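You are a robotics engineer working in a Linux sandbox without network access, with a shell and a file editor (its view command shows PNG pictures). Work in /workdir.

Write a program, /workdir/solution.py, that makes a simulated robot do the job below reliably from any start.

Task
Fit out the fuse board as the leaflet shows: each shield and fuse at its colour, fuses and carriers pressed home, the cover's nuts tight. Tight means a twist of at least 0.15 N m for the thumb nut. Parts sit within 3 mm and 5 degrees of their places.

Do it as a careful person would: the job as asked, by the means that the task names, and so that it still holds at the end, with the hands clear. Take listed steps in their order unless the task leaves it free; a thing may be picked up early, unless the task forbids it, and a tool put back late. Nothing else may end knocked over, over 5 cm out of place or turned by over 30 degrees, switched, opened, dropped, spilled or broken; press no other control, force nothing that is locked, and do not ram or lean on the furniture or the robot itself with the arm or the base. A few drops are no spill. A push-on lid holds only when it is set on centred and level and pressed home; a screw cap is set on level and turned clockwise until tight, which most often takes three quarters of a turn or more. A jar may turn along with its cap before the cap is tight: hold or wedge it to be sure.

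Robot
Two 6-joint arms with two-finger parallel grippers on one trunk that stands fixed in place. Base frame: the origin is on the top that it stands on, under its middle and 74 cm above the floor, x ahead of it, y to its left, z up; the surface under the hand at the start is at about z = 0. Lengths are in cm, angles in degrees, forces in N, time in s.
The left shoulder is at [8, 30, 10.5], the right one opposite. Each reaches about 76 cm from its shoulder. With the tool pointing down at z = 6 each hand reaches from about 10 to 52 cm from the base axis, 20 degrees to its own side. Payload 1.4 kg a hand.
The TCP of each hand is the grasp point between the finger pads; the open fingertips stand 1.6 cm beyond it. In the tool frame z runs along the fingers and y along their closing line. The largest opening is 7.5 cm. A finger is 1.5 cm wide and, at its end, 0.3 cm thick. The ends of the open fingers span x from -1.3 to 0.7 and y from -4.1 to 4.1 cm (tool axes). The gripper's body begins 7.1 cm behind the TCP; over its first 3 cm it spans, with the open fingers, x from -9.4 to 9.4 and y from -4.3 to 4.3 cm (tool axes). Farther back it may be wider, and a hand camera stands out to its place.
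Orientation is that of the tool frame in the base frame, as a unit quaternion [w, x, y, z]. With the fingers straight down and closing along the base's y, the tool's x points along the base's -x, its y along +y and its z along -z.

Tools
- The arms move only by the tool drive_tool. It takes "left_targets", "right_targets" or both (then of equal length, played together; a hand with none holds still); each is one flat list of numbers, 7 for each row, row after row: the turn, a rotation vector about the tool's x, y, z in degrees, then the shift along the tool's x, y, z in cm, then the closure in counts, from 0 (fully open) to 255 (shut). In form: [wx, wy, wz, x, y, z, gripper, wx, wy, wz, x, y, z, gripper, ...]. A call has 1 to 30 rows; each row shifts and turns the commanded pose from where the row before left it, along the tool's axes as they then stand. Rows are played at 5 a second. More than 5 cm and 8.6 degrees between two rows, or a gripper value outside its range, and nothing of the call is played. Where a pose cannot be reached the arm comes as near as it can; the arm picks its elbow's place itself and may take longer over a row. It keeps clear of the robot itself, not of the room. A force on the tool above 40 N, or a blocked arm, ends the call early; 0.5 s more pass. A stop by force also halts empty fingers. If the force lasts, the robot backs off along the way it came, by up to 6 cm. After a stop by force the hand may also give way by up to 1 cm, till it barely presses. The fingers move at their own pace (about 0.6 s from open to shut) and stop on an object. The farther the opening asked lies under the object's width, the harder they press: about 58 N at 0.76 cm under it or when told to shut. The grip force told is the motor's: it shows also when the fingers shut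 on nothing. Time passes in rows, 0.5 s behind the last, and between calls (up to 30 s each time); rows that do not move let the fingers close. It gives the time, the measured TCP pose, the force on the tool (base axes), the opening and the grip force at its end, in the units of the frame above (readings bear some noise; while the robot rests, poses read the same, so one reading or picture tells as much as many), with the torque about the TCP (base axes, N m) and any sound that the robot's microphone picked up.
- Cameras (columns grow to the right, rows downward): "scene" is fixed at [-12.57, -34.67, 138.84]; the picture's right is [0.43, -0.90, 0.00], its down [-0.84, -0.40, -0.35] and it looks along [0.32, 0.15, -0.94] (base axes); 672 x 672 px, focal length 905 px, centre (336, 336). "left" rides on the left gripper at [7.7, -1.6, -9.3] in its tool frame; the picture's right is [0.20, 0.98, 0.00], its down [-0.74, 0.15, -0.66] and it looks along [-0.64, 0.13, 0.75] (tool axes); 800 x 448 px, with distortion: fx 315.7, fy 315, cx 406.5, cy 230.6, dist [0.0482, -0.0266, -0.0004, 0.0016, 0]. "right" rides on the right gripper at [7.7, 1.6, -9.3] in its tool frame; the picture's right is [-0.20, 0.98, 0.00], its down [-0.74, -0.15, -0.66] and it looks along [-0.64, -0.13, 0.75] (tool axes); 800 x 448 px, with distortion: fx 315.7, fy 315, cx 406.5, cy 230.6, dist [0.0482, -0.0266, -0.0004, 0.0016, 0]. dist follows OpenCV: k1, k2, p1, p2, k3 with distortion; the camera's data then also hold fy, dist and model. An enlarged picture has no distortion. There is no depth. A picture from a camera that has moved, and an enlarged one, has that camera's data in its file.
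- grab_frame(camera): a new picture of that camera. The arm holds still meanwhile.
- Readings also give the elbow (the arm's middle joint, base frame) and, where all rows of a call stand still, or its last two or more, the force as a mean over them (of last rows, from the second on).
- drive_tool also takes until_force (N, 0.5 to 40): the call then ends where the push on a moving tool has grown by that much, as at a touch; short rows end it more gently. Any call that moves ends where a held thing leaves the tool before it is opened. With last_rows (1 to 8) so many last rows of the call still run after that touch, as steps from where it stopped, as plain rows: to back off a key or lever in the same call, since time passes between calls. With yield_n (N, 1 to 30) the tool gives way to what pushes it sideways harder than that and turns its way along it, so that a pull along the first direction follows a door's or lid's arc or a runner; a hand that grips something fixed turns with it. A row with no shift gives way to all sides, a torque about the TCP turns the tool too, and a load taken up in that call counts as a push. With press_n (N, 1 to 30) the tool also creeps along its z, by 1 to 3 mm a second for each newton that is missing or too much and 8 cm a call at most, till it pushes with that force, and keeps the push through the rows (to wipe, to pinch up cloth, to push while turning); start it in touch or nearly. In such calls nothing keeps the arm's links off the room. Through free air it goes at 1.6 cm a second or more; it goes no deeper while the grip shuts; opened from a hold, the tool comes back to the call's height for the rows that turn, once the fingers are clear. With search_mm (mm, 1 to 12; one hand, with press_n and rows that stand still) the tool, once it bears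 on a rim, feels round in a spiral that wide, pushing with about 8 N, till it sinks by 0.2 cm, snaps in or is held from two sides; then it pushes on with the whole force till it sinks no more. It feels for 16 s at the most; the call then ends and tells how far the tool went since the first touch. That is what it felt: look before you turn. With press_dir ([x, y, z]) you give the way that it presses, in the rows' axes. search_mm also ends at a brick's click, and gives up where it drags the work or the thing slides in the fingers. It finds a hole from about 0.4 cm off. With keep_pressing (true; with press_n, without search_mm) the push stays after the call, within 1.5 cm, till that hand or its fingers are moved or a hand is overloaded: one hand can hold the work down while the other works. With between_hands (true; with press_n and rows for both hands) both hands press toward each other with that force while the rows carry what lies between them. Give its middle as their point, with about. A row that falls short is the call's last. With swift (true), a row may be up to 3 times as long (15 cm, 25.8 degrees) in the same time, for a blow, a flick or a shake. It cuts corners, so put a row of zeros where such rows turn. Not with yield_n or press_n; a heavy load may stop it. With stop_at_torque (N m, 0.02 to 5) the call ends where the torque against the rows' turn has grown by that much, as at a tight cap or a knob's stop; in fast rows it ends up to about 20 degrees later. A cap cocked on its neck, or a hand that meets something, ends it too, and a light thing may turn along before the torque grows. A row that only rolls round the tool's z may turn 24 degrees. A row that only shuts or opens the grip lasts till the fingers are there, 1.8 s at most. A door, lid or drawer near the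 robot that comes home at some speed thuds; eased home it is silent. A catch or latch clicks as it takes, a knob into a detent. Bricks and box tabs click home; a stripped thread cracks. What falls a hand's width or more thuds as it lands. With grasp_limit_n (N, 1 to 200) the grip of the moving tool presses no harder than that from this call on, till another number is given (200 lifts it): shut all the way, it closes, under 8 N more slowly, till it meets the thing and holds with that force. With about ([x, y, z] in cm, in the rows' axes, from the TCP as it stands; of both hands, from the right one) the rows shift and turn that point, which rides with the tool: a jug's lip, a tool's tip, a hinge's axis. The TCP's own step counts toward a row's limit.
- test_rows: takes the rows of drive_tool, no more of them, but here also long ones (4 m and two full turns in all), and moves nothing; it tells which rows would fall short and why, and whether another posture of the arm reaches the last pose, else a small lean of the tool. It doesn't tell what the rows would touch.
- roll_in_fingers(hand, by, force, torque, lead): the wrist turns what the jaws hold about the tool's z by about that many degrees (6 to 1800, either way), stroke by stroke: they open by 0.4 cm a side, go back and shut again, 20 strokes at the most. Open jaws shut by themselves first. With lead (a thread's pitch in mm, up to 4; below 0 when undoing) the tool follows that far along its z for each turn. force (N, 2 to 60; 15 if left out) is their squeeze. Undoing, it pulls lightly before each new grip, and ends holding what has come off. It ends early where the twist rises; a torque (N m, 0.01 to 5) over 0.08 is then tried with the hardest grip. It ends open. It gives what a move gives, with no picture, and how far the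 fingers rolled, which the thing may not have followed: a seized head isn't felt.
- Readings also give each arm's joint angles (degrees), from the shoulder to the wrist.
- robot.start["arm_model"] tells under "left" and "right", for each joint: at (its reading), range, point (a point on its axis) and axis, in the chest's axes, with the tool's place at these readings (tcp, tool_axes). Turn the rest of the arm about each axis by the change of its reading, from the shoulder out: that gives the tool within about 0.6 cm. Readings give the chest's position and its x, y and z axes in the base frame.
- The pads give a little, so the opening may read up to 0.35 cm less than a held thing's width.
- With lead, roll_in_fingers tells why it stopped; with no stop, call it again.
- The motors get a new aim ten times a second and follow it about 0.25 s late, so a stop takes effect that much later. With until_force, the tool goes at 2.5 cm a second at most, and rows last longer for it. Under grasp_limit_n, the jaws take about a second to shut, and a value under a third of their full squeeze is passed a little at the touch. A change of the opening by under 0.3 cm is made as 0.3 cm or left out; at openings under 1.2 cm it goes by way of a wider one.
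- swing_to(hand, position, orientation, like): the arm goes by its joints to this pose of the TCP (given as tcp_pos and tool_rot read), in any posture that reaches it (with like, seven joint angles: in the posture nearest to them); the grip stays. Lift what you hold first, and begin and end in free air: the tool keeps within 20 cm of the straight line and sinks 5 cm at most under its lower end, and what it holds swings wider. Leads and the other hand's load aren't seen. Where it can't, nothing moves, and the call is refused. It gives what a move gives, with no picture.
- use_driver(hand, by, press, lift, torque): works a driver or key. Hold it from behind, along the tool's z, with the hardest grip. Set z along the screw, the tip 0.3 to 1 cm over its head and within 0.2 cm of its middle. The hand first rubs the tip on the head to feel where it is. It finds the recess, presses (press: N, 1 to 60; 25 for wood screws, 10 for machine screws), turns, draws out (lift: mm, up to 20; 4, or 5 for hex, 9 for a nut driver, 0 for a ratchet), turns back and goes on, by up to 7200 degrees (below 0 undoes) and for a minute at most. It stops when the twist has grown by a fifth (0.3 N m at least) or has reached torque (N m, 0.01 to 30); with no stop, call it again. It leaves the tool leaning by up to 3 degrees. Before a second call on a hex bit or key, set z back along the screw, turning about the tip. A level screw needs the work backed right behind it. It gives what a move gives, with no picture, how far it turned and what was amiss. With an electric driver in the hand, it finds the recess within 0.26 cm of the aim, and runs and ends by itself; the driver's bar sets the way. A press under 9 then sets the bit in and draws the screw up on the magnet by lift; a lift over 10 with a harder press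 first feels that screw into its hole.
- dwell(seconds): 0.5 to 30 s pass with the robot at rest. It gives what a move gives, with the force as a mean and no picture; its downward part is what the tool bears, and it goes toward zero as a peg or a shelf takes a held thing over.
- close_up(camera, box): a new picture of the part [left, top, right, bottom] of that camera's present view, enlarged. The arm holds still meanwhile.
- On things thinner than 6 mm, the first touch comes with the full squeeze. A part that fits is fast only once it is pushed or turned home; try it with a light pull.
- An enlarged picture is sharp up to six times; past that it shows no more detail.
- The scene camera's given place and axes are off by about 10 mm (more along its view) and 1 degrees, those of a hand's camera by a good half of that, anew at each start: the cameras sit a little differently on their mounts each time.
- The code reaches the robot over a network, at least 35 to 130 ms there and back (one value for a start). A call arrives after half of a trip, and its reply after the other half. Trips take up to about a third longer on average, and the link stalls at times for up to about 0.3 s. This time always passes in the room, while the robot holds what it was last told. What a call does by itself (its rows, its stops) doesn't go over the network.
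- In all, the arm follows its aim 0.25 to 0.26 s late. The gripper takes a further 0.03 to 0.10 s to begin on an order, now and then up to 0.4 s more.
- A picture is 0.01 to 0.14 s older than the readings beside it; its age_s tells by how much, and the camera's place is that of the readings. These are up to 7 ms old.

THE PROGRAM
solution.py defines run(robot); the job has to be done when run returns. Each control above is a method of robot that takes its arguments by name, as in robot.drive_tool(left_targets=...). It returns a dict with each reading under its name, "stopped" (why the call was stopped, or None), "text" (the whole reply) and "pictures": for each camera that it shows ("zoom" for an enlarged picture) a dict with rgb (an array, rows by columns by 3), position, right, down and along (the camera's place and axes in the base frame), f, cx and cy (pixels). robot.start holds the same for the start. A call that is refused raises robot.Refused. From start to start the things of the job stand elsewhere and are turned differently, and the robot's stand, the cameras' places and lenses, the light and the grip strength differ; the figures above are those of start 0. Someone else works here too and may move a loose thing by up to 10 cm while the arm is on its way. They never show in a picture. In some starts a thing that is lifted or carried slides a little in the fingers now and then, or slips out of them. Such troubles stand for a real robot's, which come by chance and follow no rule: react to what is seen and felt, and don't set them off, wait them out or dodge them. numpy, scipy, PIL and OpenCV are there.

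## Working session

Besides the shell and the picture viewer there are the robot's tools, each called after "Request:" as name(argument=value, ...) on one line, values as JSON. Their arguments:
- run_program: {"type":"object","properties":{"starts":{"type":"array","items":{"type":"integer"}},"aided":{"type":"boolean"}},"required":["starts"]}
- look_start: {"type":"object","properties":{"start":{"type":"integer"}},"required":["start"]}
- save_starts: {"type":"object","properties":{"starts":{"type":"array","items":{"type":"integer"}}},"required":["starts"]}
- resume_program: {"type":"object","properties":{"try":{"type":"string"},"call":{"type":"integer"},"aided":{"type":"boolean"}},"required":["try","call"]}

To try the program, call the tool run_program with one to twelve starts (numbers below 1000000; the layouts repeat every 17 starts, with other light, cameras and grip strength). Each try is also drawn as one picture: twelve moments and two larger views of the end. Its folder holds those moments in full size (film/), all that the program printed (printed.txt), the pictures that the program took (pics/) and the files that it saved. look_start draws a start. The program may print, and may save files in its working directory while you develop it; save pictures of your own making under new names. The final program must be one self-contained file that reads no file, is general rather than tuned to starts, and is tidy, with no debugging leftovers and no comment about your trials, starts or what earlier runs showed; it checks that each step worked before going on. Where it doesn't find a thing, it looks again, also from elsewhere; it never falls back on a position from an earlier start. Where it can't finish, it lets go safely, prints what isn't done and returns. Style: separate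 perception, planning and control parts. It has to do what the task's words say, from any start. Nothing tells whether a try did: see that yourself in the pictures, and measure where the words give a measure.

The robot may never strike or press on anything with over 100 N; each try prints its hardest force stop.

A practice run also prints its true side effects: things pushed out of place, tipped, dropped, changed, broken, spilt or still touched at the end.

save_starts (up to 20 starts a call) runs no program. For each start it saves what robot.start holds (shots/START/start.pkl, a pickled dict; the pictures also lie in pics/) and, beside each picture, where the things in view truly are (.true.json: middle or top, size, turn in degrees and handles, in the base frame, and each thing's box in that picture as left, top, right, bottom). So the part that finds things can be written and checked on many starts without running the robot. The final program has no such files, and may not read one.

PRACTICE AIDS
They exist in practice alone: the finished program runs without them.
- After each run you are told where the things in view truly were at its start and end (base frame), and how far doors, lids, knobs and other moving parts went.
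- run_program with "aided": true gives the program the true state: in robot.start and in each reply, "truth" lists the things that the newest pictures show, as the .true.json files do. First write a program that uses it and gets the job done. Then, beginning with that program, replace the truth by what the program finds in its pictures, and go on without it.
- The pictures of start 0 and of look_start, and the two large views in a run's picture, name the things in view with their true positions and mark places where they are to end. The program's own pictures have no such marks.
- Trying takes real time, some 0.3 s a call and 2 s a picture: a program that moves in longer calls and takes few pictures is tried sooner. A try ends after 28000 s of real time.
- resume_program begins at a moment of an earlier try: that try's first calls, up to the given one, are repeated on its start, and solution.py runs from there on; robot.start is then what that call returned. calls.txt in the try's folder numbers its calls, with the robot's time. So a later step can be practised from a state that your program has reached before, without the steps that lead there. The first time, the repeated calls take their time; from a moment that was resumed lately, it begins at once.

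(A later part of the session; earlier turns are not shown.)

```bash
cd /workdir; cat src/34_detect.py src/36_world.py src/38_scout.py
```

```text
CELL = 0.2
TABLE = ((0.0, 68.0), (-88.0, 88.0))
ALIKE = {"white": ["cream"], "brass": ["cream", "wood"]}


def ramp(value, low, high):
    return np.clip((value - low) / (high - low), 0, 1)


def stitch(whole, tiles):
    """One sharp view from a whole picture and from enlargements of its parts, given row by row."""
    count, size = len(tiles), whole["rgb"].shape[0]
    part, rows = size // count, []
    for j, row in enumerate(tiles):
        rows.append([])
        for i, tile in enumerate(row):
            small = cv2.resize(tile["rgb"], (part, part), interpolation=cv2.INTER_AREA) + 1.0
            ratio = (whole["rgb"][j * part:(j + 1) * part, i * part:(i + 1) * part] + 1.0) / small
            rows[-1].append(tile["rgb"] * np.median(ratio, axis=(0, 1)).astype(np.float32))
    first = tiles[0][0]
    rgb = np.vstack([np.hstack(row) for row in rows])
    return View(rgb, first["f"], (first["cx"], first["cy"]), camera_pose(first))


class Plan:
    """A view laid flat onto a level plane, with how much each cell of it shows of each colour."""

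    def __init__(self, view, height, around=None, radius=None):
        self.view, self.height = view, height
        limits = np.array(TABLE)
        if around is not None:
            limits = np.clip(np.array(around)[:2, None] + (-radius, radius), limits[:, :1] - 8, limits[:, 1:])
        self.xs, self.ys = (np.arange(low, high + CELL, CELL) for low, high in limits)
        points = np.stack(np.broadcast_arrays(self.xs[:, None], self.ys[None, :], height), axis=-1)
        local = view.local(points)
        pixels = view.project(local)
        self.shown = (local[..., 2] > 2) & ((pixels > 0) & (pixels < view.size - 1)).all(-1)
        log = view.sample(view.log, pixels)
        light, red, blue = log.mean(-1), log[..., 0] - log[..., 1], log[..., 2] - log[..., 1]
        grey = self.shown & (np.abs(red) < 0.22) & (np.abs(blue) < 0.25)
        if grey.sum() > 100:
            grey &= light > np.percentile(light[grey], 75) - 0.5
            red, blue = red - np.median(red[grey]), blue - np.median(blue[grey])
            grey &= np.hypot(red, blue) < 0.08
        lighter = light - self.surroundings(light, grey)
        self.colours = {
            "white": ramp(lighter, 0.05, 0.2) * ramp(np.hypot(red, blue), 0.2, 0.12),
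            "blue": ramp(blue - red, 0.35, 0.6),
            "red": ramp(red, 0.55, 0.8),
            "green": ramp(-red, 0.2, 0.4) * ramp(-blue, 0.0, 0.15),
            "cream": ramp(-blue, 0.07, 0.14) * ramp(-blue, 0.55, 0.45) * ramp(np.abs(red), 0.2, 0.13),
            "brass": ramp(-blue, 0.25, 0.55) * ramp(red, 0.55, 0.45) * ramp(red, -0.15, -0.05),
            "wood": ramp(-blue, 0.2, 0.35) * ramp(red, 0.1, 0.18) * ramp(red, 0.5, 0.4),
            "brown": ramp(red, 0.08, 0.2) * ramp(-lighter, 0.25, 0.5),
            "dark": ramp(-lighter, 0.2, 0.5) * ramp(red, 0.02, 0.1)}

    @staticmethod
    def surroundings(light, grey):
        """How light the bare table is round each cell."""
        weight = grey.astype(np.float32)
        mean = (light * weight).sum() / (weight.sum() + 1e-3)
        return (blur(light * weight, 3.0) + 0.02 * mean) / (blur(weight, 3.0) + 0.02)

    def covers(self, place, reach, blocks):
        """Whether all within reach of a place shows clearly."""
        corners = place + grid((-reach, reach), (-reach, reach), [0])
        within = (corners[:, :2] > (self.xs[0], self.ys[0])).all() and (corners[:, :2] < (self.xs[-1], self.ys[-1])).all()
        return within and self.view.scale(place) > 11 and self.view.shows(corners, blocks, 12).all()

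    def spots(self, colour, size, least, most):
        """Places where a patch of the colour, about size cm across, stands out; the clearest first."""
        share = (self.colours[colour] * self.shown).astype(np.float32)
        response = blur(share, 0.35 * size) - blur(share, 0.9 * size)
        window = np.ones((2 * round(0.3 * size / CELL) + 1,) * 2, np.uint8)
        rows, columns = np.nonzero((response == cv2.dilate(response, window)) & (response > least))
        order = np.argsort(-response[rows, columns])[:most]
        return np.c_[self.xs[rows[order]], self.ys[columns[order]], np.full(len(order), self.height)]


def blur(image, size):
    """A plan blurred over size cm."""
    shrink = max(1, int(size / CELL / 3))
    small = cv2.resize(image, None, fx=1 / shrink, fy=1 / shrink, interpolation=cv2.INTER_AREA)
    small = cv2.GaussianBlur(small, (0, 0), size / CELL / shrink)
    return cv2.resize(small, image.shape[::-1], interpolation=cv2.INTER_CUBIC)


# How to seek each family: size of its patch of colour, least response, yaws to try, radius and grain of the scan,
# and the score that is enough.
Search = namedtuple("Search", "size least yaws radius grain enough")
SEARCHES = {
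    "board": Search(16, 0.08, range(-135, -44, 5), 6.0, 0.35, 0.33),
    "rest": Search(8, 0.08, range(0, 180, 8), 4.0, 0.3, 0.55),
    "cover": Search(12, 0.025, range(0, 180, 5), 5.0, 0.25, 0.55),
    "carrier": Search(4, 0.1, range(0, 180, 12), 1.5, 0.18, 0.65),
    "shield": Search(4.5, 0.05, range(0, 180, 12), 1.5, 0.15, 0.62),
    "nut": Search(2.2, 0.1, [0], 0.8, 0.12, 0.4),
    "fuse": Search(1.6, 0.04, range(0, 180, 15), 0.5, 0.1, 0.58)}
ROUGHLY_FLAT = spread_of(1, 1, 1, 3, 3, 10)
ANY_SLOPE = spread_of(1, 1, 1.2, 15, 1, 15)


def lying_poses(kind, spot):
    return [upright((*spot[:2], kind.height), yaw) for yaw in SEARCHES[kind.family].yaws]


def leaning_poses(spot):
    return [frame(spot, turn(Z * yaw) @ turn(X * tilt)) for tilt in (30, 60) for yaw in range(0, 360, 24)]


def identify(view, kind, spot, blocks):
    """The best fit of a kind of thing near a spot."""
    search = SEARCHES[kind.family]
    if kind is not BOARD:
        spot = view.ground(view.pixels(spot), kind.height)
    spread = ANY_SLOPE if kind.family == "fuse" else ROUGHLY_FLAT
    found = locate([view], kind.shape, lying_poses(kind, spot), search.radius, spread, blocks, 2, search.grain)
    if kind.family == "fuse" and kind.colour != "white" and found.score < 0.7:
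        other = locate([view], kind.shape, leaning_poses(spot), search.radius, spread, blocks, 3, search.grain)
        found = max(found, other, key=lambda each: each.score)
    return found


def detect(plan, kind, blocks, taken=()):
    """Fits of a kind of thing wherever its colour shows in a plan, the best first.

    Blocks are bodies that hide it; taken are bodies whose colour is already accounted for.
    """
    search, view, fits = SEARCHES[kind.family], plan.view, []
    spots = plan.spots(kind.colour, search.size, search.least, 200)
    for spot in spots[view.shows(spots, list(blocks) + list(taken))][:kind.count + 7]:
        if all(norm(spot[:2] - found.pose[:2, 3]) > kind.half[:2].min() for found in fits):
            found = identify(view, kind, spot, blocks)
            if found.score > search.enough:
                fits.append(found)
    fits.sort(key=lambda found: -found.score)
    return [found for k, found in enumerate(fits)
            if all(norm(found.pose[:2, 3] - other.pose[:2, 3]) > kind.half[:2].min() for other in fits[:k])]


def find_leaflet(view, board):
    """The leaflet stands somewhere behind the board and faces the robot."""
    poses = [upright((58, board[1, 3] + aside, 0), yaw) for yaw in range(-120, -59, 4) for aside in (-20, 0, 20)]
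    return locate([view], LEAFLET.shape, poses, 13, spread_of(2, 2, 0.3, 1, 1, 4), BOARD.shape.bodies(board), 4, 0.6)


def straightened(kind, pose):
    """A pose with the turn that the thing's symmetry leaves free chosen so that its z points up."""
    place, rotation = pose[:3, 3], pose[:3, :3]
    if kind.family == "fuse":
        across = unit(np.cross(rotation[:, 1], Z))
        return frame(place, np.column_stack([across, rotation[:, 1], np.cross(across, rotation[:, 1])]))
    if kind.family == "shield" and rotation[2, 2] < 0:
        return stepped(pose, (0, 0, 0, 0, 180, 0))
    return pose


def slope(pose):
    return math.degrees(math.acos(np.clip(pose[2, 2], -1, 1)))


def grounded(kind, found, view, doubt):
    """A fit that is moved along its line of sight onto the table, if its height may be that far off."""
    pose = straightened(kind, found.pose)
    if slope(pose) < kind.flat:
        pose = upright(pose[:3, 3], bearing(pose[:3, 0]))
    height = kind.half @ np.abs(pose[2, :3])
    if abs(pose[2, 3] - height) < doubt:
        pose = frame(view.ground(view.pixels(pose[:3, 3]), height), pose[:3, :3])
    return found._replace(pose=pose)


class Thing:
    """A loose thing. Its score tells how well its place is borne out; at 0 it has to be found again."""

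    def __init__(self, kind, found):
        self.kind, self.home, self.held = kind, None, False
        self.take(found)

    def take(self, found):
        self.pose, self.score = straightened(self.kind, found.pose), found.score

    @property
    def place(self):
        return self.pose[:3, 3]

    @property
    def tilt(self):
        return turn(Z * -bearing(self.pose[:3, 0])) @ self.pose[:3, :3]

    def bodies(self):
        return [solid.at(self.pose) for solid in self.kind.solids]

    def moved_to(self, pose):
        return Thing(self.kind, Fit(pose, None, 1.0))


class World:
    """What is known about the board, the leaflet and the loose things."""

    def __init__(self, calibration):
        self.calibration, self.leaflet, self.things = calibration, None, []
        self.filled, self.barred = {}, set()

    @property
    def board(self):
        return self.calibration.board

    def loose(self, kind=None):
        return [thing for thing in self.things if thing.home is None and not thing.held and kind in (None, thing.kind)]

    def fitted(self):
        return [thing for thing in self.things if thing.home is not None]

    def fit_in(self, thing, seat, home):
        thing.home, thing.score, self.filled[seat.name] = home, 1.0, thing

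    def missing(self, kind):
        return kind.count - sum(thing.kind is kind and thing.score > 0 for thing in self.things)

    def fitted_bodies(self, board=None):
        board = self.board if board is None else board
        return [solid.at(board @ thing.home) for thing in self.fitted() for solid in thing.kind.solids]

    def fixtures(self):
        """The bodies that stay where they are."""
        bodies = BOARD.shape.bodies(self.board) + self.fitted_bodies()
        return bodies + (LEAFLET.shape.bodies(self.leaflet) if self.leaflet is not None else [])

    def known(self, kind=None):
        return [thing for thing in self.loose(kind) if thing.score > 0]

    def burden(self, thing):
        """A fuse that lies on top of a thing, or None."""
        for other in self.known():
            if other.kind.family == "fuse" and thing.kind.family != "fuse" and other.place[2] > thing.place[2]:
                if (np.abs(carry(inverse(thing.pose), other.place)[:2]) < thing.kind.half[:2] + 0.2).all():
                    return other
        return None

    def observe(self, view, around=None, radius=None, kinds=LOOSE):
        """Finds the loose things in a view, or within radius of a place, and brings their poses up to date."""
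        plan, blocks, taken = Plan(view, 0.9, around, radius), self.fixtures(), {}
        for kind in kinds:
            if self.loose(kind) or self.missing(kind):
                same = taken.setdefault(kind.colour, [])
                alike = [body for colour in ALIKE.get(kind.colour, ()) for body in taken.get(colour, [])]
                fits = detect(plan, kind, blocks, same + alike)
                self.merge(kind, [grounded(kind, found, view, 0.035 * view.eye[2]) for found in fits], plan, blocks)
                same += [Solid.box(-kind.half - 0.2, kind.half + 0.2).at(found.pose) for found in fits]

    def merge(self, kind, fits, plan, blocks):
        known = self.loose(kind)
        while known and fits:
            thing, index = min(itertools.product(known, range(len(fits))),
                               key=lambda pair: norm(pair[0].place - fits[pair[1]].pose[:3, 3]))
            if norm(thing.place - fits[index].pose[:3, 3]) > 4.5:
                break
            found = fits.pop(index)
            if found.score > thing.score - 0.15:
                thing.take(found)
            known.remove(thing)
        for thing in known:
            if plan.covers(thing.place, kind.half.max() + 1.5, blocks):
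                thing.score = min(thing.score, 0.2)
        for found in fits:
            weakest = min(known, key=lambda thing: thing.score, default=None)
            if sum(thing.kind is kind for thing in self.things) < kind.count:
                self.things.append(Thing(kind, found))
            elif weakest is not None and (weakest.score < found.score - 0.1 or kind.count == 1 and found.score > 0.85):
                weakest.take(found)
                known.remove(weakest)

NEARLY_KNOWN = spread_of(0.6, 0.6, 0.6, 2, 2, 2)
IN_HAND = spread_of(0.4, 0.4, 0.4, 6, 6, 6)
LEVEL = spread_of(0.4, 0.4, 0.4, 0.02, 0.02, 5)


def zoom_for(arm, place, size):
    """The enlargement at which something size cm across fills most of the hand camera's picture."""
    return float(np.clip(1.1 * norm(place - (arm.tool @ arm.mount)[:3, 3]) / size, 1, 4.5))


class Scout:
    """Takes the pictures, and keeps the world and the calibration in line with them."""

    def __init__(self, robot, world, arms):
        self.robot, self.world, self.arms = robot, world, arms
        self.scene_pose = camera_pose(robot.start["pictures"]["scene"])

    def overview(self):
        """A sharp picture from the scene camera."""
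        whole = self.robot.grab_frame(camera="scene")["pictures"]["scene"]
        part = whole["rgb"].shape[0] // 3
        view = stitch(whole, [[self.robot.close_up(camera="scene", box=[x, y, x + part, y + part])["pictures"]["zoom"]
                               for x in range(0, 3 * part, part)] for y in range(0, 3 * part, part)])
        view.pose = self.scene_pose
        view.blocks = POLE + [body for arm in self.arms
                              for body in arm.kin.stand() + arm.kin.links(arm.posture) + arm.blocks()]
        return view

    def align(self, views, seen):
        """Corrects the scene camera's pose by the board, which its views show at seen."""
        board = self.world.board
        found = fit(views, BOARD.shape, board, camera_doubt(self.scene_pose, board, 1.5), 0.3, start=seen)
        self.scene_pose = board @ inverse(found.pose) @ self.scene_pose
        for view in views:
            view.pose = self.scene_pose

    def fingers(self, arm):
        """Measures how the hand's camera sits, by the fingers at three openings."""
        shots = []
        for width, zoom in ((WIDEST, 1.0), (4.5, 1.6), (2.0, 2.5)):
            arm.open_to(width)
            shots.append((arm.look(zoom, carry(arm.tool, -Z)), round(arm.opening, 2)))
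        mount, score = find_mount(shots, arm.nominal_mount)
        if score > 0.6:
            arm.mount = mount
        return score > 0.6

    @staticmethod
    def learn(arm, views, found, height=None):
        """Lets the calibration learn from a fit, and gives the fit's pose as it then stands."""
        relative = inverse(views[0].pose) @ found.pose
        arm.learn(views, found, height)
        return views[0].pose @ relative

    def board(self, arm, spot=None, doubt=1.0):
        """The board's pose as the arm sees it from where it is, the sharpest round a spot on the board."""
        guess = self.world.board
        views = [arm.look(zoom_for(arm, guess[:3, 3], 26), guess[:3, 3])]
        if spot is not None:
            place = carry(guess, spot)
            views.append(arm.look(zoom_for(arm, place, 9), place))
        blocks = self.world.fitted_bodies() + arm.load()
        found = fit(views, BOARD.shape, guess, NEARLY_KNOWN * doubt ** 2, 0.3, blocks)
        if found.score < 0.55 or doubt > 1:
            poses = [stepped(guess, (0, 0, z * doubt, 0, 0, yaw * doubt)) for z in (-0.5, 0, 0.5) for yaw in (-1.5, 0, 1.5)]
            other = locate(views, BOARD.shape, poses, 1.5 * doubt, NEARLY_KNOWN * doubt ** 2, blocks, 4, 0.2)
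            found = max(found, other, key=lambda each: each.score)
        if found.score < 0.4:
            raise Setback("the board doesn't show where it should")
        return self.learn(arm, views, found)

    def thing(self, arm, thing, radius):
        """Measures a loose thing that lies within radius of its known place. Tells whether it is there."""
        kind, search = thing.kind, SEARCHES[thing.kind.family]
        view = arm.look(zoom_for(arm, thing.place, 2 * (kind.half.max() + radius)), thing.place)
        blocks = self.world.fixtures()
        poses = [stepped(thing.pose, (0, 0, 0, 0, 0, yaw)) for yaw in ((0,) if kind is NUT else (0, -6, 6))]
        spread = ANY_SLOPE if kind.family == "fuse" else ROUGHLY_FLAT
        found = locate([view], kind.shape, poses, radius, spread, blocks, 3, min(search.grain, 0.12))
        if found.score < search.enough:
            return False
        flat = slope(straightened(kind, found.pose)) < kind.flat
        if flat and kind.family == "fuse":
            found = fit([view], kind.shape, upright(found.pose[:3, 3], bearing(found.pose[:3, 1]) - 90), LEVEL, 0.1, blocks)
        elif flat and abs(found.pose[2, 3] - kind.height) < 0.9:
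            found = found._replace(pose=self.learn(arm, [view], found, kind.height))
        thing.take(grounded(kind, found, view, kind.depth_doubt))
        return True

    def surroundings(self, arm, place, radius):
        """Looks for loose things within radius of a place."""
        self.world.observe(arm.look(zoom_for(arm, place, 1.6 * radius), place), place, radius)

    def everything(self, arm):
        """Looks for loose things in all that the hand's camera shows, quarter by quarter."""
        for across, down in itertools.product((-0.6, 0.6), (-0.35, 0.35)):
            view = arm.look(1.7, carry(arm.tool @ arm.mount, np.array([across, down, 1]) * 20))
            self.world.observe(view, view.eye, 40)

    def held(self, arm, skew=0):
        """Measures how the thing in the hand sits, also where it has slid. Tells whether it shows there."""
        kind, tool = arm.held.kind, arm.tool
        guess = tool @ arm.hold
        view = arm.look(zoom_for(arm, guess[:3, 3], 2 * kind.half.max() + 1.5), guess[:3, 3])
        poses = [stepped(guess, (0, 0, 0, 0, 0, -share * skew)) for share in ((0, 0.5, 1) if skew else (0,))]
        spread = LEVEL if kind is NUT or kind.family == "fuse" and by_the_ends(arm.hold) else IN_HAND
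        found = max((fit([view], kind.shape, pose, spread, reach) for pose in poses for reach in (0.12, 0.3)),
                    key=lambda each: each.score)
        for turns in ([Y * 0], [axis * angle for axis in (X, Z) for angle in (-4, 4)],
                      [Y * angle for angle in (-16, -8, 8, 16)], [Y * angle for angle in (-45, -35, -25, 25, 35, 45)]):
            if found.score < 0.78:
                poses = [frame(guess[:3, 3], tool[:3, :3] @ turn(each) @ arm.hold[:3, :3]) for each in turns]
                other = locate([view], kind.shape, poses, 1.6, spread, (), len(poses), 0.08, tool[:3, 1])
                found = other if other.score > found.score + 0.08 else found
        if found.score < 0.52:
            return False
        across = unit(np.cross(guess[:3, 3] - view.eye, tool[:3, 1]))
        if abs(across @ (found.pose[:3, 3] - guess[:3, 3])) < 0.2:
            arm.droop = np.clip(found.pose[2, 3] - guess[2, 3], -kind.depth_doubt, kind.depth_doubt)
        arm.hold = inverse(tool) @ found.pose
        self.deepen(arm, arm.droop)
        return True

    @staticmethod
    def deepen(arm, drop):
        """Takes the held thing to hang lower than it seemed, on the same line of sight."""
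        pose = arm.tool @ arm.hold
        sight = pose[:3, 3] - (arm.tool @ arm.mount)[:3, 3]
        arm.hold = inverse(arm.tool) @ shifted(pose, sight * drop / max(-sight[2], 3))

    def seated(self, arm, thing, home):
        """How a thing that was let go at its home is shifted and turned from there; None if it doesn't show."""
        kind = thing.kind
        home = self.board(arm, home[:3, 3]) @ (upright(home[:3, 3], 0) if kind.family == "fuse" else home)
        view = arm.look(zoom_for(arm, home[:3, 3], 2 * kind.half.max() + 2.5), home[:3, 3])
        sight = np.abs(carry(inverse(home), view.eye)[:2])
        turns = (8, 0.02, 0.02) if kind.family == "fuse" else (2, 2, 2)
        spread = spread_of(*np.where(sight == sight.max(), 0.005, 0.3), 0.3, *turns)
        blocks = self.world.fixtures() if kind.family in ("shield", "carrier") else []
        poses = [raised(home, height) for height in (0, 0.35, 0.7)]
        if kind.family == "fuse":
            poses += [stepped(home, (0, 0, 0.35, tilt, 0, 0)) for tilt in (-12, 12)]
        found = max((fit([view], kind.shape, pose, spread, 0.15, blocks) for pose in poses), key=lambda each: each.score)
        if found.score < 0.5:
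            return None
        thing.take(found)
        return step_between(home, found.pose)
```

```bash
cd /workdir; cat src/40_planning.py
```

```text
# ======================================================================================
# Planning
# ======================================================================================

# A place on the board: the thing's pose when it is home, and how far above that it is lined up.
Seat = namedtuple("Seat", "name kind home entry")
# The tool's pose in the thing's frame, the width between the pads, and how far askew the fingers come at it.
Grip = namedtuple("Grip", "pose width skew cost")
# An arm takes a thing with a grip and opening, and sets it down at a pose.
Move = namedtuple("Move", "arm grip opening goal cost")

TUCKED = np.array([0, -7.6, 89.4, 78.1, 90, 0])
PARKED = np.array([-80, -1.5, 97.5, 79, 90, 0])
TRAVEL_HEIGHT = 6.5
TRAVEL_ROOM = 1.8
LOOK_HEIGHT = 6.5
READY = 2.2
NEVER = math.inf


def swung(angle):
    """The parked posture, swung about the arm's foot; 0 is straight ahead and more is inward."""
    return np.r_[angle, PARKED[1:]]


def tucked(posture):
    """The posture with the hand high and near, at the same bearing and roll."""
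    return np.r_[posture[0], TUCKED[1:5], posture[5]]


def lookout(arm, azimuth, radius, yaw):
    """A posture high over the table from which the hand's camera looks outward, turned by yaw."""
    place = arm.kin.foot + turn(Z * azimuth) @ X * radius + Z * 17
    return arm.kin.solve(frame(place, tool_turn(azimuth + yaw, -6)))


def seats():
    """The places on the board, in the order in which the leaflet fills them."""
    slots = list(enumerate(COLOURS))
    return ([Seat(SHIELDS[k].name, SHIELDS[k], frame((slot_x(k), 0, BOARD_TOP + SHIELD_HALF[2])), 3.8) for k, _ in slots]
            + [Seat(kind.name, kind, frame((slot_x(k), 0, CLIP_FLOOR + kind.height)), mouth(kind) + 1.0)
               for k, kind in enumerate(FUSES)]
            + [Seat(colour + " carrier", CARRIER, frame((slot_x(k), 0, CARRIER_LEVEL)), 3.3) for k, colour in slots]
            + [Seat("cover", COVER, frame((0, 0, COVER_LEVEL)), 5.4)]
            + [Seat(side + " nut", NUT, frame((x, 0, NUT_LEVEL)), 1.9) for side, x in (("left", -STUD_X), ("right", STUD_X))])


def holds(kind):
    """Ways to take a thing: yaw of the closing line, width, the fingertips' level, and whether it suits the board."""
    across, along, height = kind.half
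    if kind is NUT:
        return [(yaw, 2 * across, -0.5, True) for yaw in range(0, 180, 20)]
    if kind is COVER:
        return [(0, 1.1, 1.2, False), (90, 4.93, 1.2, True)]
    if kind.family == "fuse":
        return [(0, 2 * along, -0.2, True), (90, 2 * across, max(0.02 - height, -0.35), False)]
    level = 0.1 if kind is CARRIER else -0.35
    return [(0, 2 * along, level, True), (90, 2 * across, level, False)]


@lru_cache(None)
def grips(kind, fitting):
    """Grips to fit a thing with, or merely to fetch it."""
    found = []
    for yaw, width, level, suits in holds(kind):
        waist = kind.family == "fuse" and not suits
        pitches = range(-85, 86, 5) if waist else [0] if kind is NUT and fitting else range(-45, 46, 5)
        rolls = (0, -12, 12, -24, 24) if waist else [0]
        skews = [0] if fitting or kind is NUT else (0, -10, 10, -20, 20)
        for flip, pitch, roll in itertools.product((0, 180), pitches, rolls) if suits or not fitting else []:
            rotation = tool_turn(yaw + flip, 0, roll) @ turn(Y * pitch)
            lowest = (grid((-0.65, 0.71), [0], [FINGERTIP]) @ rotation.T)[:, 2].min()
            contact = 0 if kind.family == "fuse" else min(level + 0.6, (level + kind.half[2]) / 2)
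            axis = rotation[:, 2]
            pose = frame(Z * contact + axis * (level - lowest - contact) / axis[2], rotation)
            found += [Grip(pose, width, skew, 0.08 * abs(roll) + 0.07 * abs(skew) + 0.5 * (not suits)) for skew in skews]
    return found


def lean_cost(pose):
    lean = 180 - slope(pose)
    return 0.02 * lean + 0.0008 * lean ** 2 if lean < 50 else NEVER


def taking_pose(pose, grip):
    return stepped(pose, (0, 0, 0, 0, 0, grip.skew)) @ grip.pose


def nut_grip(place, yaw):
    """The tool's pose that has a nut at a place deep between the fingertips."""
    rotation = tool_turn(yaw)
    return frame(place + rotation @ (0.15, 0, 0.45 - FINGERTIP), rotation)


def by_the_ends(grip):
    return abs(grip[1, 1]) > 0.7


def levelled(kind, grip):
    """The tool's pose in a thing's frame; a round fuse's frame is rolled so that the tool stands over it."""
    if kind.family != "fuse":
        return grip
    if by_the_ends(grip):
        roll = math.degrees(math.atan2(grip[0, 2], -grip[2, 2]))
    else:
        roll = math.degrees(math.atan(grip[2, 1] / grip[0, 1]))
    return frame(rotation=turn(Y * roll)) @ grip


def turnings(kind, pose):
    """The poses in which a thing looks the same as in the given one."""
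    rolls = range(-30, 31, 10) if kind.family == "fuse" else [0]
    return [pose @ frame(rotation=turn(Z * yaw) @ turn(Y * roll))
            for yaw in range(0, 360, 10 if kind is NUT else 180) for roll in rolls]


@lru_cache(None)
def skin(kind):
    """Points on a thing's outside."""
    points = grid(*(np.linspace(-half, half, 2 + int(half / 0.5)) for half in kind.half))
    return points[(np.abs(points) > kind.half - 1e-6).any(1)]


class Planner:
    """Chooses arms, grips, places to set things down and ways through the air."""

    def __init__(self, world, arms):
        self.world, self.arms = world, arms

    def hard_bodies(self):
        return self.world.fixtures() + POLE + [body for arm in self.arms for body in arm.kin.stand()]

    def soft_bodies(self, but=None):
        """The loose things, without one of them and without the rest if that one lies in it."""
        others = [thing for thing in self.world.known() if thing is not but]
        return [body for thing in others for body in thing.bodies()
                if not (thing.kind is REST and but is not None and body.depths(but.place[None])[0] < 0.3)]

    @staticmethod
    def reach_cost(arm, *poses):
        cost, joints = 0, None
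        for pose in poses:
            joints = arm.kin.solve(pose, joints)
            margin = arm.kin.margin(joints)
            if margin < 4:
                return NEVER
            cost = max(cost, 0.012 * max(0, 16 - margin) ** 2)
        return cost

    @staticmethod
    def room_cost(arm, pose, opening, hard, soft):
        """How awkward it is for the hand to be at a pose, and to come down to it."""
        fingers, body = carry(pose, finger_points(round(opening, 1))), carry(pose, arm.body)
        fingers = np.vstack([fingers, fingers[::3] + Z * 0.8, fingers[1::3] + Z * 1.8])
        room = min(body[:, 2].min() - 0.6, clearance(body, hard + soft) - 0.4, clearance(fingers, hard))
        if room < 0.15:
            return NEVER
        return 2 * max(0, 1.2 - room) + 8 * max(0, 0.5 - clearance(fingers, soft, 1.0))

    def permitted(self, arm, pose):
        """Whether the hand may come down to a pose, with some room to spare, for all that the robot is near."""
        near = [body for body in POLE + arm.kin.stand() if clearance(carry(pose, arm.points()), [body], 9) < 8]
        if not near:
            return True
        closer = [shifted(pose, unit((body.middle - pose[:3, 3]) * (1, 1, 0)) * 0.5 - Z * 0.3) for body in near]
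        path = [self.backed_off(arm, pose, LOOK_HEIGHT)] + [arm.kin.solve(each) for each in [raised(pose, READY)] + closer]
        return all(posture is not None for posture in path) and arm.may_go(path)

    def takes(self, arm, thing, grip, hard, soft):
        """The cost of taking a thing with a grip, and the opening to come at it with."""
        pose = taking_pose(thing.pose, grip)
        cost = self.reach_cost(arm, pose, raised(pose, READY))
        if cost == NEVER:
            return NEVER, WIDEST
        needed = grip.width / math.cos(math.radians(grip.skew)) + 0.03 * abs(grip.skew)
        options = [(min(needed + play, WIDEST), extra) for play, extra in ((1.6, 0), (1.0, 0.4), (0.6, 1.2))]
        return min((cost + extra + self.room_cost(arm, pose, opening, hard, soft), opening) for opening, extra in options)

    def seating(self, arm, seat, grip, width, hard):
        """The cost of bringing a thing home that is held with the tool at grip, and its pose there."""
        options = []
        if seat.kind.family in ("shield", "fuse", "carrier") and not by_the_ends(grip):
            return NEVER, None
        for home in turnings(seat.kind, self.world.board @ seat.home):
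            pose = home @ levelled(seat.kind, grip)
            strokes = [stepped(pose, (0, 0, 0, 0, 0, yaw)) for yaw in (-25, 25) if seat.kind is NUT]
            cost = lean_cost(pose) + self.reach_cost(arm, pose, raised(pose, seat.entry + 0.3), *strokes)
            if cost < NEVER and seat.kind.family not in ("fuse", "nut"):
                cost += 0.3 * self.room_cost(arm, raised(pose, 0.8), width + 0.6, hard, [])
            options.append((cost, home))
        return min(options, key=lambda option: option[0])

    def direct(self, thing, seat, limit=9.0):
        """The best move that takes a thing straight to its seat, or None."""
        best, hard, soft = None, self.hard_bodies(), self.soft_bodies(thing)
        for cost, grip in self.ranked(thing, True):
            for arm in self.arms:
                if cost < limit and (arm, thing) not in self.world.barred:
                    taking, opening = self.takes(arm, thing, grip, hard, soft)
                    if cost + taking < limit:
                        seating, home = self.seating(arm, seat, grip.pose, grip.width, hard)
                        if cost + taking + seating < limit and self.permitted(arm, taking_pose(thing.pose, grip)):
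                            limit = cost + taking + seating
                            best = Move(arm, grip, opening, home, limit)
        return best

    @staticmethod
    def ranked(thing, fitting):
        options = [(grip.cost + lean_cost(thing.pose @ grip.pose), grip) for grip in grips(thing.kind, fitting)]
        return sorted((option for option in options if option[0] < NEVER), key=lambda option: option[0])

    def fetches(self, thing):
        """For each arm that can take a thing at all, the best way to do so."""
        moves, hard, soft = [], self.hard_bodies(), self.soft_bodies(thing)
        for arm in self.arms:
            best, limit = None, 30.0
            for cost, grip in self.ranked(thing, False) if norm(thing.place - arm.kin.foot) < 70 else []:
                if cost < limit and (arm, thing) not in self.world.barred:
                    taking, opening = self.takes(arm, thing, grip, hard, soft)
                    if cost + taking < limit and self.permitted(arm, taking_pose(thing.pose, grip)):
                        limit = cost + taking
                        best = Move(arm, grip, opening, None, limit)
            moves += [best] if best else []
        return sorted(moves, key=lambda move: move.cost)

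    def choose(self, things, seat):
        """The thing to take next, and how: straight to its seat if that can be done, else to lay it elsewhere."""
        for plan in (lambda thing: [self.direct(thing, seat)] if seat else [], self.fetches):
            options = [(thing, move) for thing in things for move in plan(thing) if move]
            if options:
                return min(options, key=lambda option: option[1].cost + 12 * max(0, 0.8 - option[0].score))
        self.world.barred.clear()
        raise Setback("no hand can take the %s" % things[0].kind.name)

    def still_good(self, thing, move):
        """Whether a move is about as good as it was, now that more is known."""
        cost = self.takes(move.arm, thing, move.grip, self.hard_bodies(), self.soft_bodies(thing))[0]
        pose = taking_pose(thing.pose, move.grip)
        return cost + lean_cost(pose) < move.cost + 1.0 and self.permitted(move.arm, pose)

    def free_spots(self, thing):
        """Bare places on the table, the roomiest and handiest first."""
        bodies = self.hard_bodies() + [body for other in self.world.known() if other is not thing for body in other.bodies()]
        span = [other.place[1] for other in self.world.things if other.score > 0] + [-30, 30]
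        spots = grid(np.arange(12, 47, 2.0), np.arange(min(span), max(span), 2.0), [0.4])
        room = np.min([body.depths(spots) for body in bodies], axis=0) - thing.kind.half[:2].max()
        robot = np.min([body.depths(spots) for body in POLE + [arm.kin.stand()[1] for arm in self.arms]], axis=0)
        costs = 0.25 * np.maximum(0, 4 - room) ** 2 + 0.08 * np.maximum(0, 14 - robot) ** 2
        return spots[room > 0.8], costs[room > 0.8]

    def setting_down(self, arm, thing, grip, width, seat):
        """The cost and pose of the best place to lay a held thing so that it can be taken to its seat from there."""
        spots, costs = self.free_spots(thing)
        placer = min(self.arms, key=lambda each: norm(carry(self.world.board, seat.home[:3, 3]) - each.kin.foot))
        for each in (arm, placer):
            costs = costs + 0.012 * (np.linalg.norm(spots - each.kin.foot, axis=1) - 28) ** 2
        hard, soft, best, chosen = self.hard_bodies(), self.soft_bodies(thing), (NEVER, None), []
        grip = levelled(thing.kind, grip)
        for spot, spot_cost in sorted(zip(spots, costs), key=lambda pair: pair[1]):
            if spot_cost > best[0] - 1.5 or len(chosen) > (5 if best[1] is not None else 30):
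                break
            if all(norm(spot - other) > 3.5 for other in chosen):
                chosen.append(spot)
                options = []
                for yaw in range(0, 360, 20):
                    pose = upright((*spot[:2], thing.kind.height), yaw)
                    pose = pose if lean_cost(pose @ grip) < NEVER else pose @ frame(rotation=thing.tilt)
                    cost = spot_cost + self.reach_cost(arm, pose @ grip, raised(pose @ grip, 3))
                    if cost < best[0]:
                        options.append((cost + self.room_cost(arm, pose @ grip, width + 0.8, hard, soft), pose))
                for cost, pose in sorted(options, key=lambda option: option[0]):
                    if cost < best[0] and self.permitted(arm, pose @ grip):
                        onward = self.direct(thing.moved_to(upright(pose[:3, 3], bearing(pose[:3, 0]))), seat,
                                             min(9.0, best[0] - cost))
                        best = (cost + onward.cost, pose) if onward else best
        return best

    @staticmethod
    def stroke(arm, nut):
        """The tool's poses at both ends of the longest handy clockwise turn of a nut from where the hand is."""
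        yaw, room = bearing(arm.tool[:3, 1]) - 90, []
        for way in (1, -1):
            margins = (arm.kin.margin(arm.kin.solve(nut_grip(nut, yaw + way * angle))) for angle in range(5, 125, 5))
            room.append(5 * len(list(itertools.takewhile(lambda margin: margin > 4, margins))))
        back = min(room[0], max(60, 120 - room[1]))
        return nut_grip(nut, yaw + back), nut_grip(nut, yaw - min(room[1], 120 - back))

    @staticmethod
    def backed_off(arm, pose, distance):
        """The posture that is a distance above a pose, and farther in or out where the arm needs that."""
        inward = (arm.kin.foot - pose[:3, 3]) * (1, 1, 0)
        pose = shifted(pose, -unit(inward) * distance * 0.3 * (norm(inward) < 18))
        inward = unit(inward)
        for lean, back in ((0, 0), (0, 0.4), (1, 0), (1, 0.4), (2, 0), (2, 0.4), (1, 0.9), (2, 0.9), (3, 0.9), (2, 1.5)):
            rotation = turn(np.cross(Z, inward) * lean * distance) @ pose[:3, :3]
            posture = arm.kin.solve(frame(pose[:3, 3] + (Z + inward * back) * distance, rotation))
            if arm.kin.margin(posture) > 4:
                return posture
        return None

    def ways_out(self, arm, posture):
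        """Ever longer lists of postures that lead from a posture up into free air."""
        ways, pose = [[posture]], arm.kin.pose(posture)
        for distance in (2.5, 6, 11):
            higher = self.backed_off(arm, pose, distance)
            if higher is not None:
                ways.append(ways[-1] + [higher])
        return ways + [ways[-1] + [tucked(posture)]]

    def route(self, arm, goal):
        """Postures that lead to a goal, well clear of everything except where it begins and ends."""
        points, bodies = arm.points(), self.hard_bodies() + self.soft_bodies()
        bodies += [body for other in self.arms if other is not arm for body in other.kin.links(other.posture) + other.blocks()]

        def measure(posture):
            pose = arm.kin.pose(posture)
            placed = carry(pose, points)
            return pose[:3, 3], placed[:, 2].min(), clearance(placed, bodies)

        ends = [measure(arm.posture), measure(goal)]

        @lru_cache(None)
        def passable(first, second):
            for posture in np.linspace(first, second, 2 + int(np.abs(np.subtract(first, second)).max() / 2.5)):
                place, height, room = measure(posture)
                away = [(norm(place - end), end_height, end_room) for end, end_height, end_room in ends]
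                if (height < min([TRAVEL_HEIGHT] + [low - 0.3 + 0.45 * distance for distance, low, _ in away])
                        or room < min([TRAVEL_ROOM] + [tight - 0.35 + 0.12 * distance for distance, _, tight in away])):
                    return False
            return True

        paths = [out + back[::-1] for out in self.ways_out(arm, arm.posture) for back in self.ways_out(arm, goal)]
        for path in sorted(paths, key=len):
            if all(passable(tuple(first), tuple(second)) for first, second in zip(path, path[1:])):
                return path[1:]
        raise Setback("no clear way for the %s arm" % arm.side)
```

```bash
cd /workdir; cat src/50_control.py
```

```text
# ======================================================================================
# Control
# ======================================================================================

class Arm:
    """Moves one arm in true coordinates, making up for its joints' errors, friction and softness."""

    def __init__(self, robot, side, calibration):
        self.robot, self.side, self.calibration = robot, side, calibration
        self.kin = Kinematics(robot.start, side)
        self.lag = {way: np.array([0.2, 0.45, 0.5, 0.45, 0.25, 0.35]) for way in (-1, 1)}
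        self.heading = np.zeros(6)
        self.closure, self.held, self.hold, self.droop = 0, None, None, 0.0
        self.read(robot.start)
        self.nominal_mount = inverse(self.kin.pose(self.joints)) @ camera_pose(robot.start["pictures"][side])
        self.mount, self.body = self.nominal_mount, body_points(self.nominal_mount[:3, 3])
        self.aim, self.push, self.in_step = self.joints, np.zeros(6), False

    def read(self, reply):
        """Takes the joint angles from a reply, sharpened by the pose that it tells."""
        joints = np.array(reply[self.side + "_joint angles"])[JOINTS]
        pose, jacobian = self.kin.jacobian(joints)
        told = Rotation.from_quat(np.roll(reply[self.side + "_tool_rot"], -1)).as_matrix()
        error = np.r_[reply[self.side + "_tcp_pos"] - pose[:3, 3], turn_of(told @ pose[:3, :3].T)]
        weighted = jacobian.T / np.repeat([0.008, 0.04], 3) ** 2
        self.joints = joints + np.linalg.solve(weighted @ jacobian + np.eye(6) / 0.03 ** 2, weighted @ error)
        self.opening = reply[self.side + "_grip_width"]
        self.force = np.array(reply.get(self.side + "_mean force", reply[self.side + "_ft_force"]))
        self.twist = reply[self.side + "_wrist_torque"][2]

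    def bend(self, joints, heading):
        return self.calibration.bend(self.side, self.kin, joints, heading)

    @property
    def posture(self):
        return self.joints + self.bend(self.joints, self.heading)

    @property
    def tool(self):
        return self.kin.pose(self.posture)

    def rows(self, aims, pace, angle=8.0):
        """drive_tool's rows through some joint aims, at most pace cm and angle degrees apart."""
        rows = []
        for first, second in zip([self.aim + self.push] + aims, aims):
            for count in itertools.count(1 + int(np.abs(second - first).max() / angle)):
                poses = [self.kin.pose(joints) for joints in np.linspace(first, second, count + 1)]
                steps = [step_between(*pair) for pair in zip(poses, poses[1:])]
                if all(norm(step[:3]) <= pace and norm(step[3:]) <= angle for step in steps):
                    break
            rows += [[*step[3:].tolist(), *step[:3].tolist(), self.closure] for step in steps]
        return rows

    def targets(self, rows):
        return {self.side + "_targets": [value for row in rows for value in row]}

    def may_go(self, path):
        """Whether the robot's guard against meeting itself would let the arm come down through some postures."""
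        aims = [tucked(self.aim), tucked(path[0])] + [posture - self.bend(posture, np.zeros(6)) for posture in path]
        try:
            return "fall short" not in self.robot.test_rows(**self.targets(self.rows(aims, 25, 50)))["text"]
        except self.robot.Refused:
            return False

    def drive(self, aims, pace=3.5, rest=1, **options):
        """Plays joint aims and then rests for some rows."""
        rows = self.rows(aims, pace) + [[0] * 6 + [self.closure]] * rest
        for first in range(0, len(rows), 30):
            reply = self.robot.drive_tool(**self.targets(rows[first:first + 30]), **options)
            self.read(reply)
            if reply["stopped"] or "out of reach" in reply["text"]:
                self.aim, self.push, self.in_step = self.joints, np.zeros(6), False
                raise Setback("the %s arm stopped: %s" % (self.side, reply["stopped"] or "out of reach"))

    def get_in_step(self):
        """Gives the arm an absolute aim where it stands, so that its aim is known again."""
        pose = self.kin.pose(self.joints)
        orientation = np.roll(Rotation.from_matrix(pose[:3, :3]).as_quat(), 1)
        try:
            reply = self.robot.swing_to(hand=self.side, position=pose[:3, 3].tolist(), orientation=orientation.tolist(),
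                                        like=np.insert(self.joints, 2, 0).tolist())
        except self.robot.Refused:
            return
        self.aim, self.push, self.in_step = self.joints, np.zeros(6), not reply["stopped"]
        self.read(reply)

    def follow(self, path, pace=3.5, rest=1, **options):
        """Goes through true postures. Each joint that has to move is led by as much as it trails."""
        aims, aim, last, heading = [], self.aim, self.posture, self.heading
        for posture in path:
            moving = np.abs(posture - last) > 0.035
            heading = np.where(moving, np.sign(posture - last), heading)
            lead = np.where(heading > 0, self.lag[1], -self.lag[-1])
            aim = np.where(moving, posture - self.bend(posture, heading) + lead, aim)
            aim = np.clip(aim, self.kin.limits[:, 0] + 0.3, self.kin.limits[:, 1] - 0.3)
            last = np.where(moving, posture, last)
            aims.append(aim)
        self.heading = heading
        self.drive(aims, pace, rest, **options)
        self.aim, self.push = aim, np.zeros(6)

    def line(self, pose, spacing):
        start, posture, path = self.tool, self.posture, []
        step = step_between(start, pose)
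        count = max(1, math.ceil(max(norm(step[:3]) / spacing, norm(step[3:]) / 6)))
        for share in np.arange(1, count + 1) / count:
            posture = self.kin.solve(stepped(start, step * share), posture)
            if posture is None:
                raise Setback("the %s arm can't reach along a line" % self.side)
            path.append(posture)
        return path

    def glide(self, pose, pace=1.0, rest=1):
        """Goes straight to a pose, pace cm in a row."""
        self.follow(self.line(pose, pace), max(3 * pace, 1.5), rest)

    def learn_lag(self, before):
        """Notes how far the joints that were last led in free air came to rest behind their aims."""
        for joint in np.flatnonzero(np.abs(self.aim - before) > 1e-6):
            way = int(self.heading[joint])
            trail = np.clip(way * (self.aim[joint] - self.joints[joint]), 0, 1.3)
            self.lag[way][joint] += 0.7 * (trail - self.lag[way][joint])

    def settle(self, pose, tolerance=0.05, tries=3):
        """Creeps onto a nearby pose in free air."""
        for _ in range(tries):
            miss = step_between(self.tool, pose)
            if norm(miss[:3]) < tolerance and norm(miss[3:]) < 15 * tolerance:
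                return
            before = self.aim
            self.glide(pose)
            self.learn_lag(before)

    def rise(self, height):
        """Goes straight up by a height, or by as much of it as the arm reaches."""
        for share in (1, 0.6, 0.3):
            pose = raised(self.tool, height * share)
            if self.kin.margin(self.kin.solve(pose, self.posture)) > 0.5:
                return self.glide(pose, 0.7)

    def lower(self, pose, stride=0.4, give=0.3):
        """Sinks straight to a pose, unless something holds the tool up. Tells how far above the pose it stays."""
        height = self.tool[2, 3] - pose[2, 3]
        for level in np.linspace(height, 0, 2 + int(abs(height) / stride))[1:]:
            self.glide(raised(pose, level), 0.4)
            if self.tool[2, 3] - pose[2, 3] - level > give:
                break
        return self.tool[2, 3] - pose[2, 3]

    def press(self, force, steps=3, rest=2):
        """Leans on what the tool touches with a force (base axes), by bending the joints' springs."""
        jacobian = self.kin.jacobian(self.joints)[1][:3]
        push = np.degrees(jacobian.T @ force / 100) / STIFFNESS
        self.drive([self.aim + self.push + (push - self.push) * (k + 1) / steps for k in range(steps)], 3.5, rest)
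        self.push = push

    def open_to(self, width):
        self.closure = float(np.clip(255 * (1 - width / WIDEST), 0, 255))
        self.drive([], rest=2)

    def shut(self, squeeze):
        self.closure = 255
        self.drive([], rest=3, grasp_limit_n=squeeze)

    def blocks(self):
        tool = self.tool
        return [solid.at(tool) for solid in hand_solids(round(self.opening, 2))]

    def load(self):
        return [solid.at(self.tool @ self.hold) for solid in self.held.kind.solids] if self.held else []

    def points(self):
        """Points on the hand and on what it holds, in the tool frame."""
        load = [carry(self.hold, skin(self.held.kind))] if self.held else []
        return np.vstack([self.body, finger_points(round(self.opening, 1))] + load)

    def look(self, zoom=1.0, at=None):
        """A view from the hand's camera, enlarged round a point."""
        lens = self.robot.start["pictures"][self.side]
        size, centre = np.array(lens["rgb"].shape[1::-1]), np.array([lens["cx"], lens["cy"]])
        if at is not None:
            ray = carry(inverse(self.tool @ self.mount), at)
            centre = centre + lens["f"] * ray[:2] / max(ray[2], 1)
        half = size / 2 / zoom
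        centre = np.clip(centre, half, size - half)
        picture = self.robot.close_up(camera=self.side, box=np.r_[centre - half, centre + half].tolist())["pictures"]["zoom"]
        view = View(picture["rgb"], picture["f"], (picture["cx"], picture["cy"]), camera_pose(picture))
        self.update(view)
        return view

    def update(self, *views):
        """Puts views that were taken at the present posture where the calibration now has them."""
        for view in views:
            view.pose, view.blocks = self.tool @ self.mount, self.blocks()

    def learn(self, views, seen, height=None):
        learnt = self.calibration.learn(self.side, self.kin, self.joints, self.heading, seen, height)
        self.update(*views)
        return learnt
```

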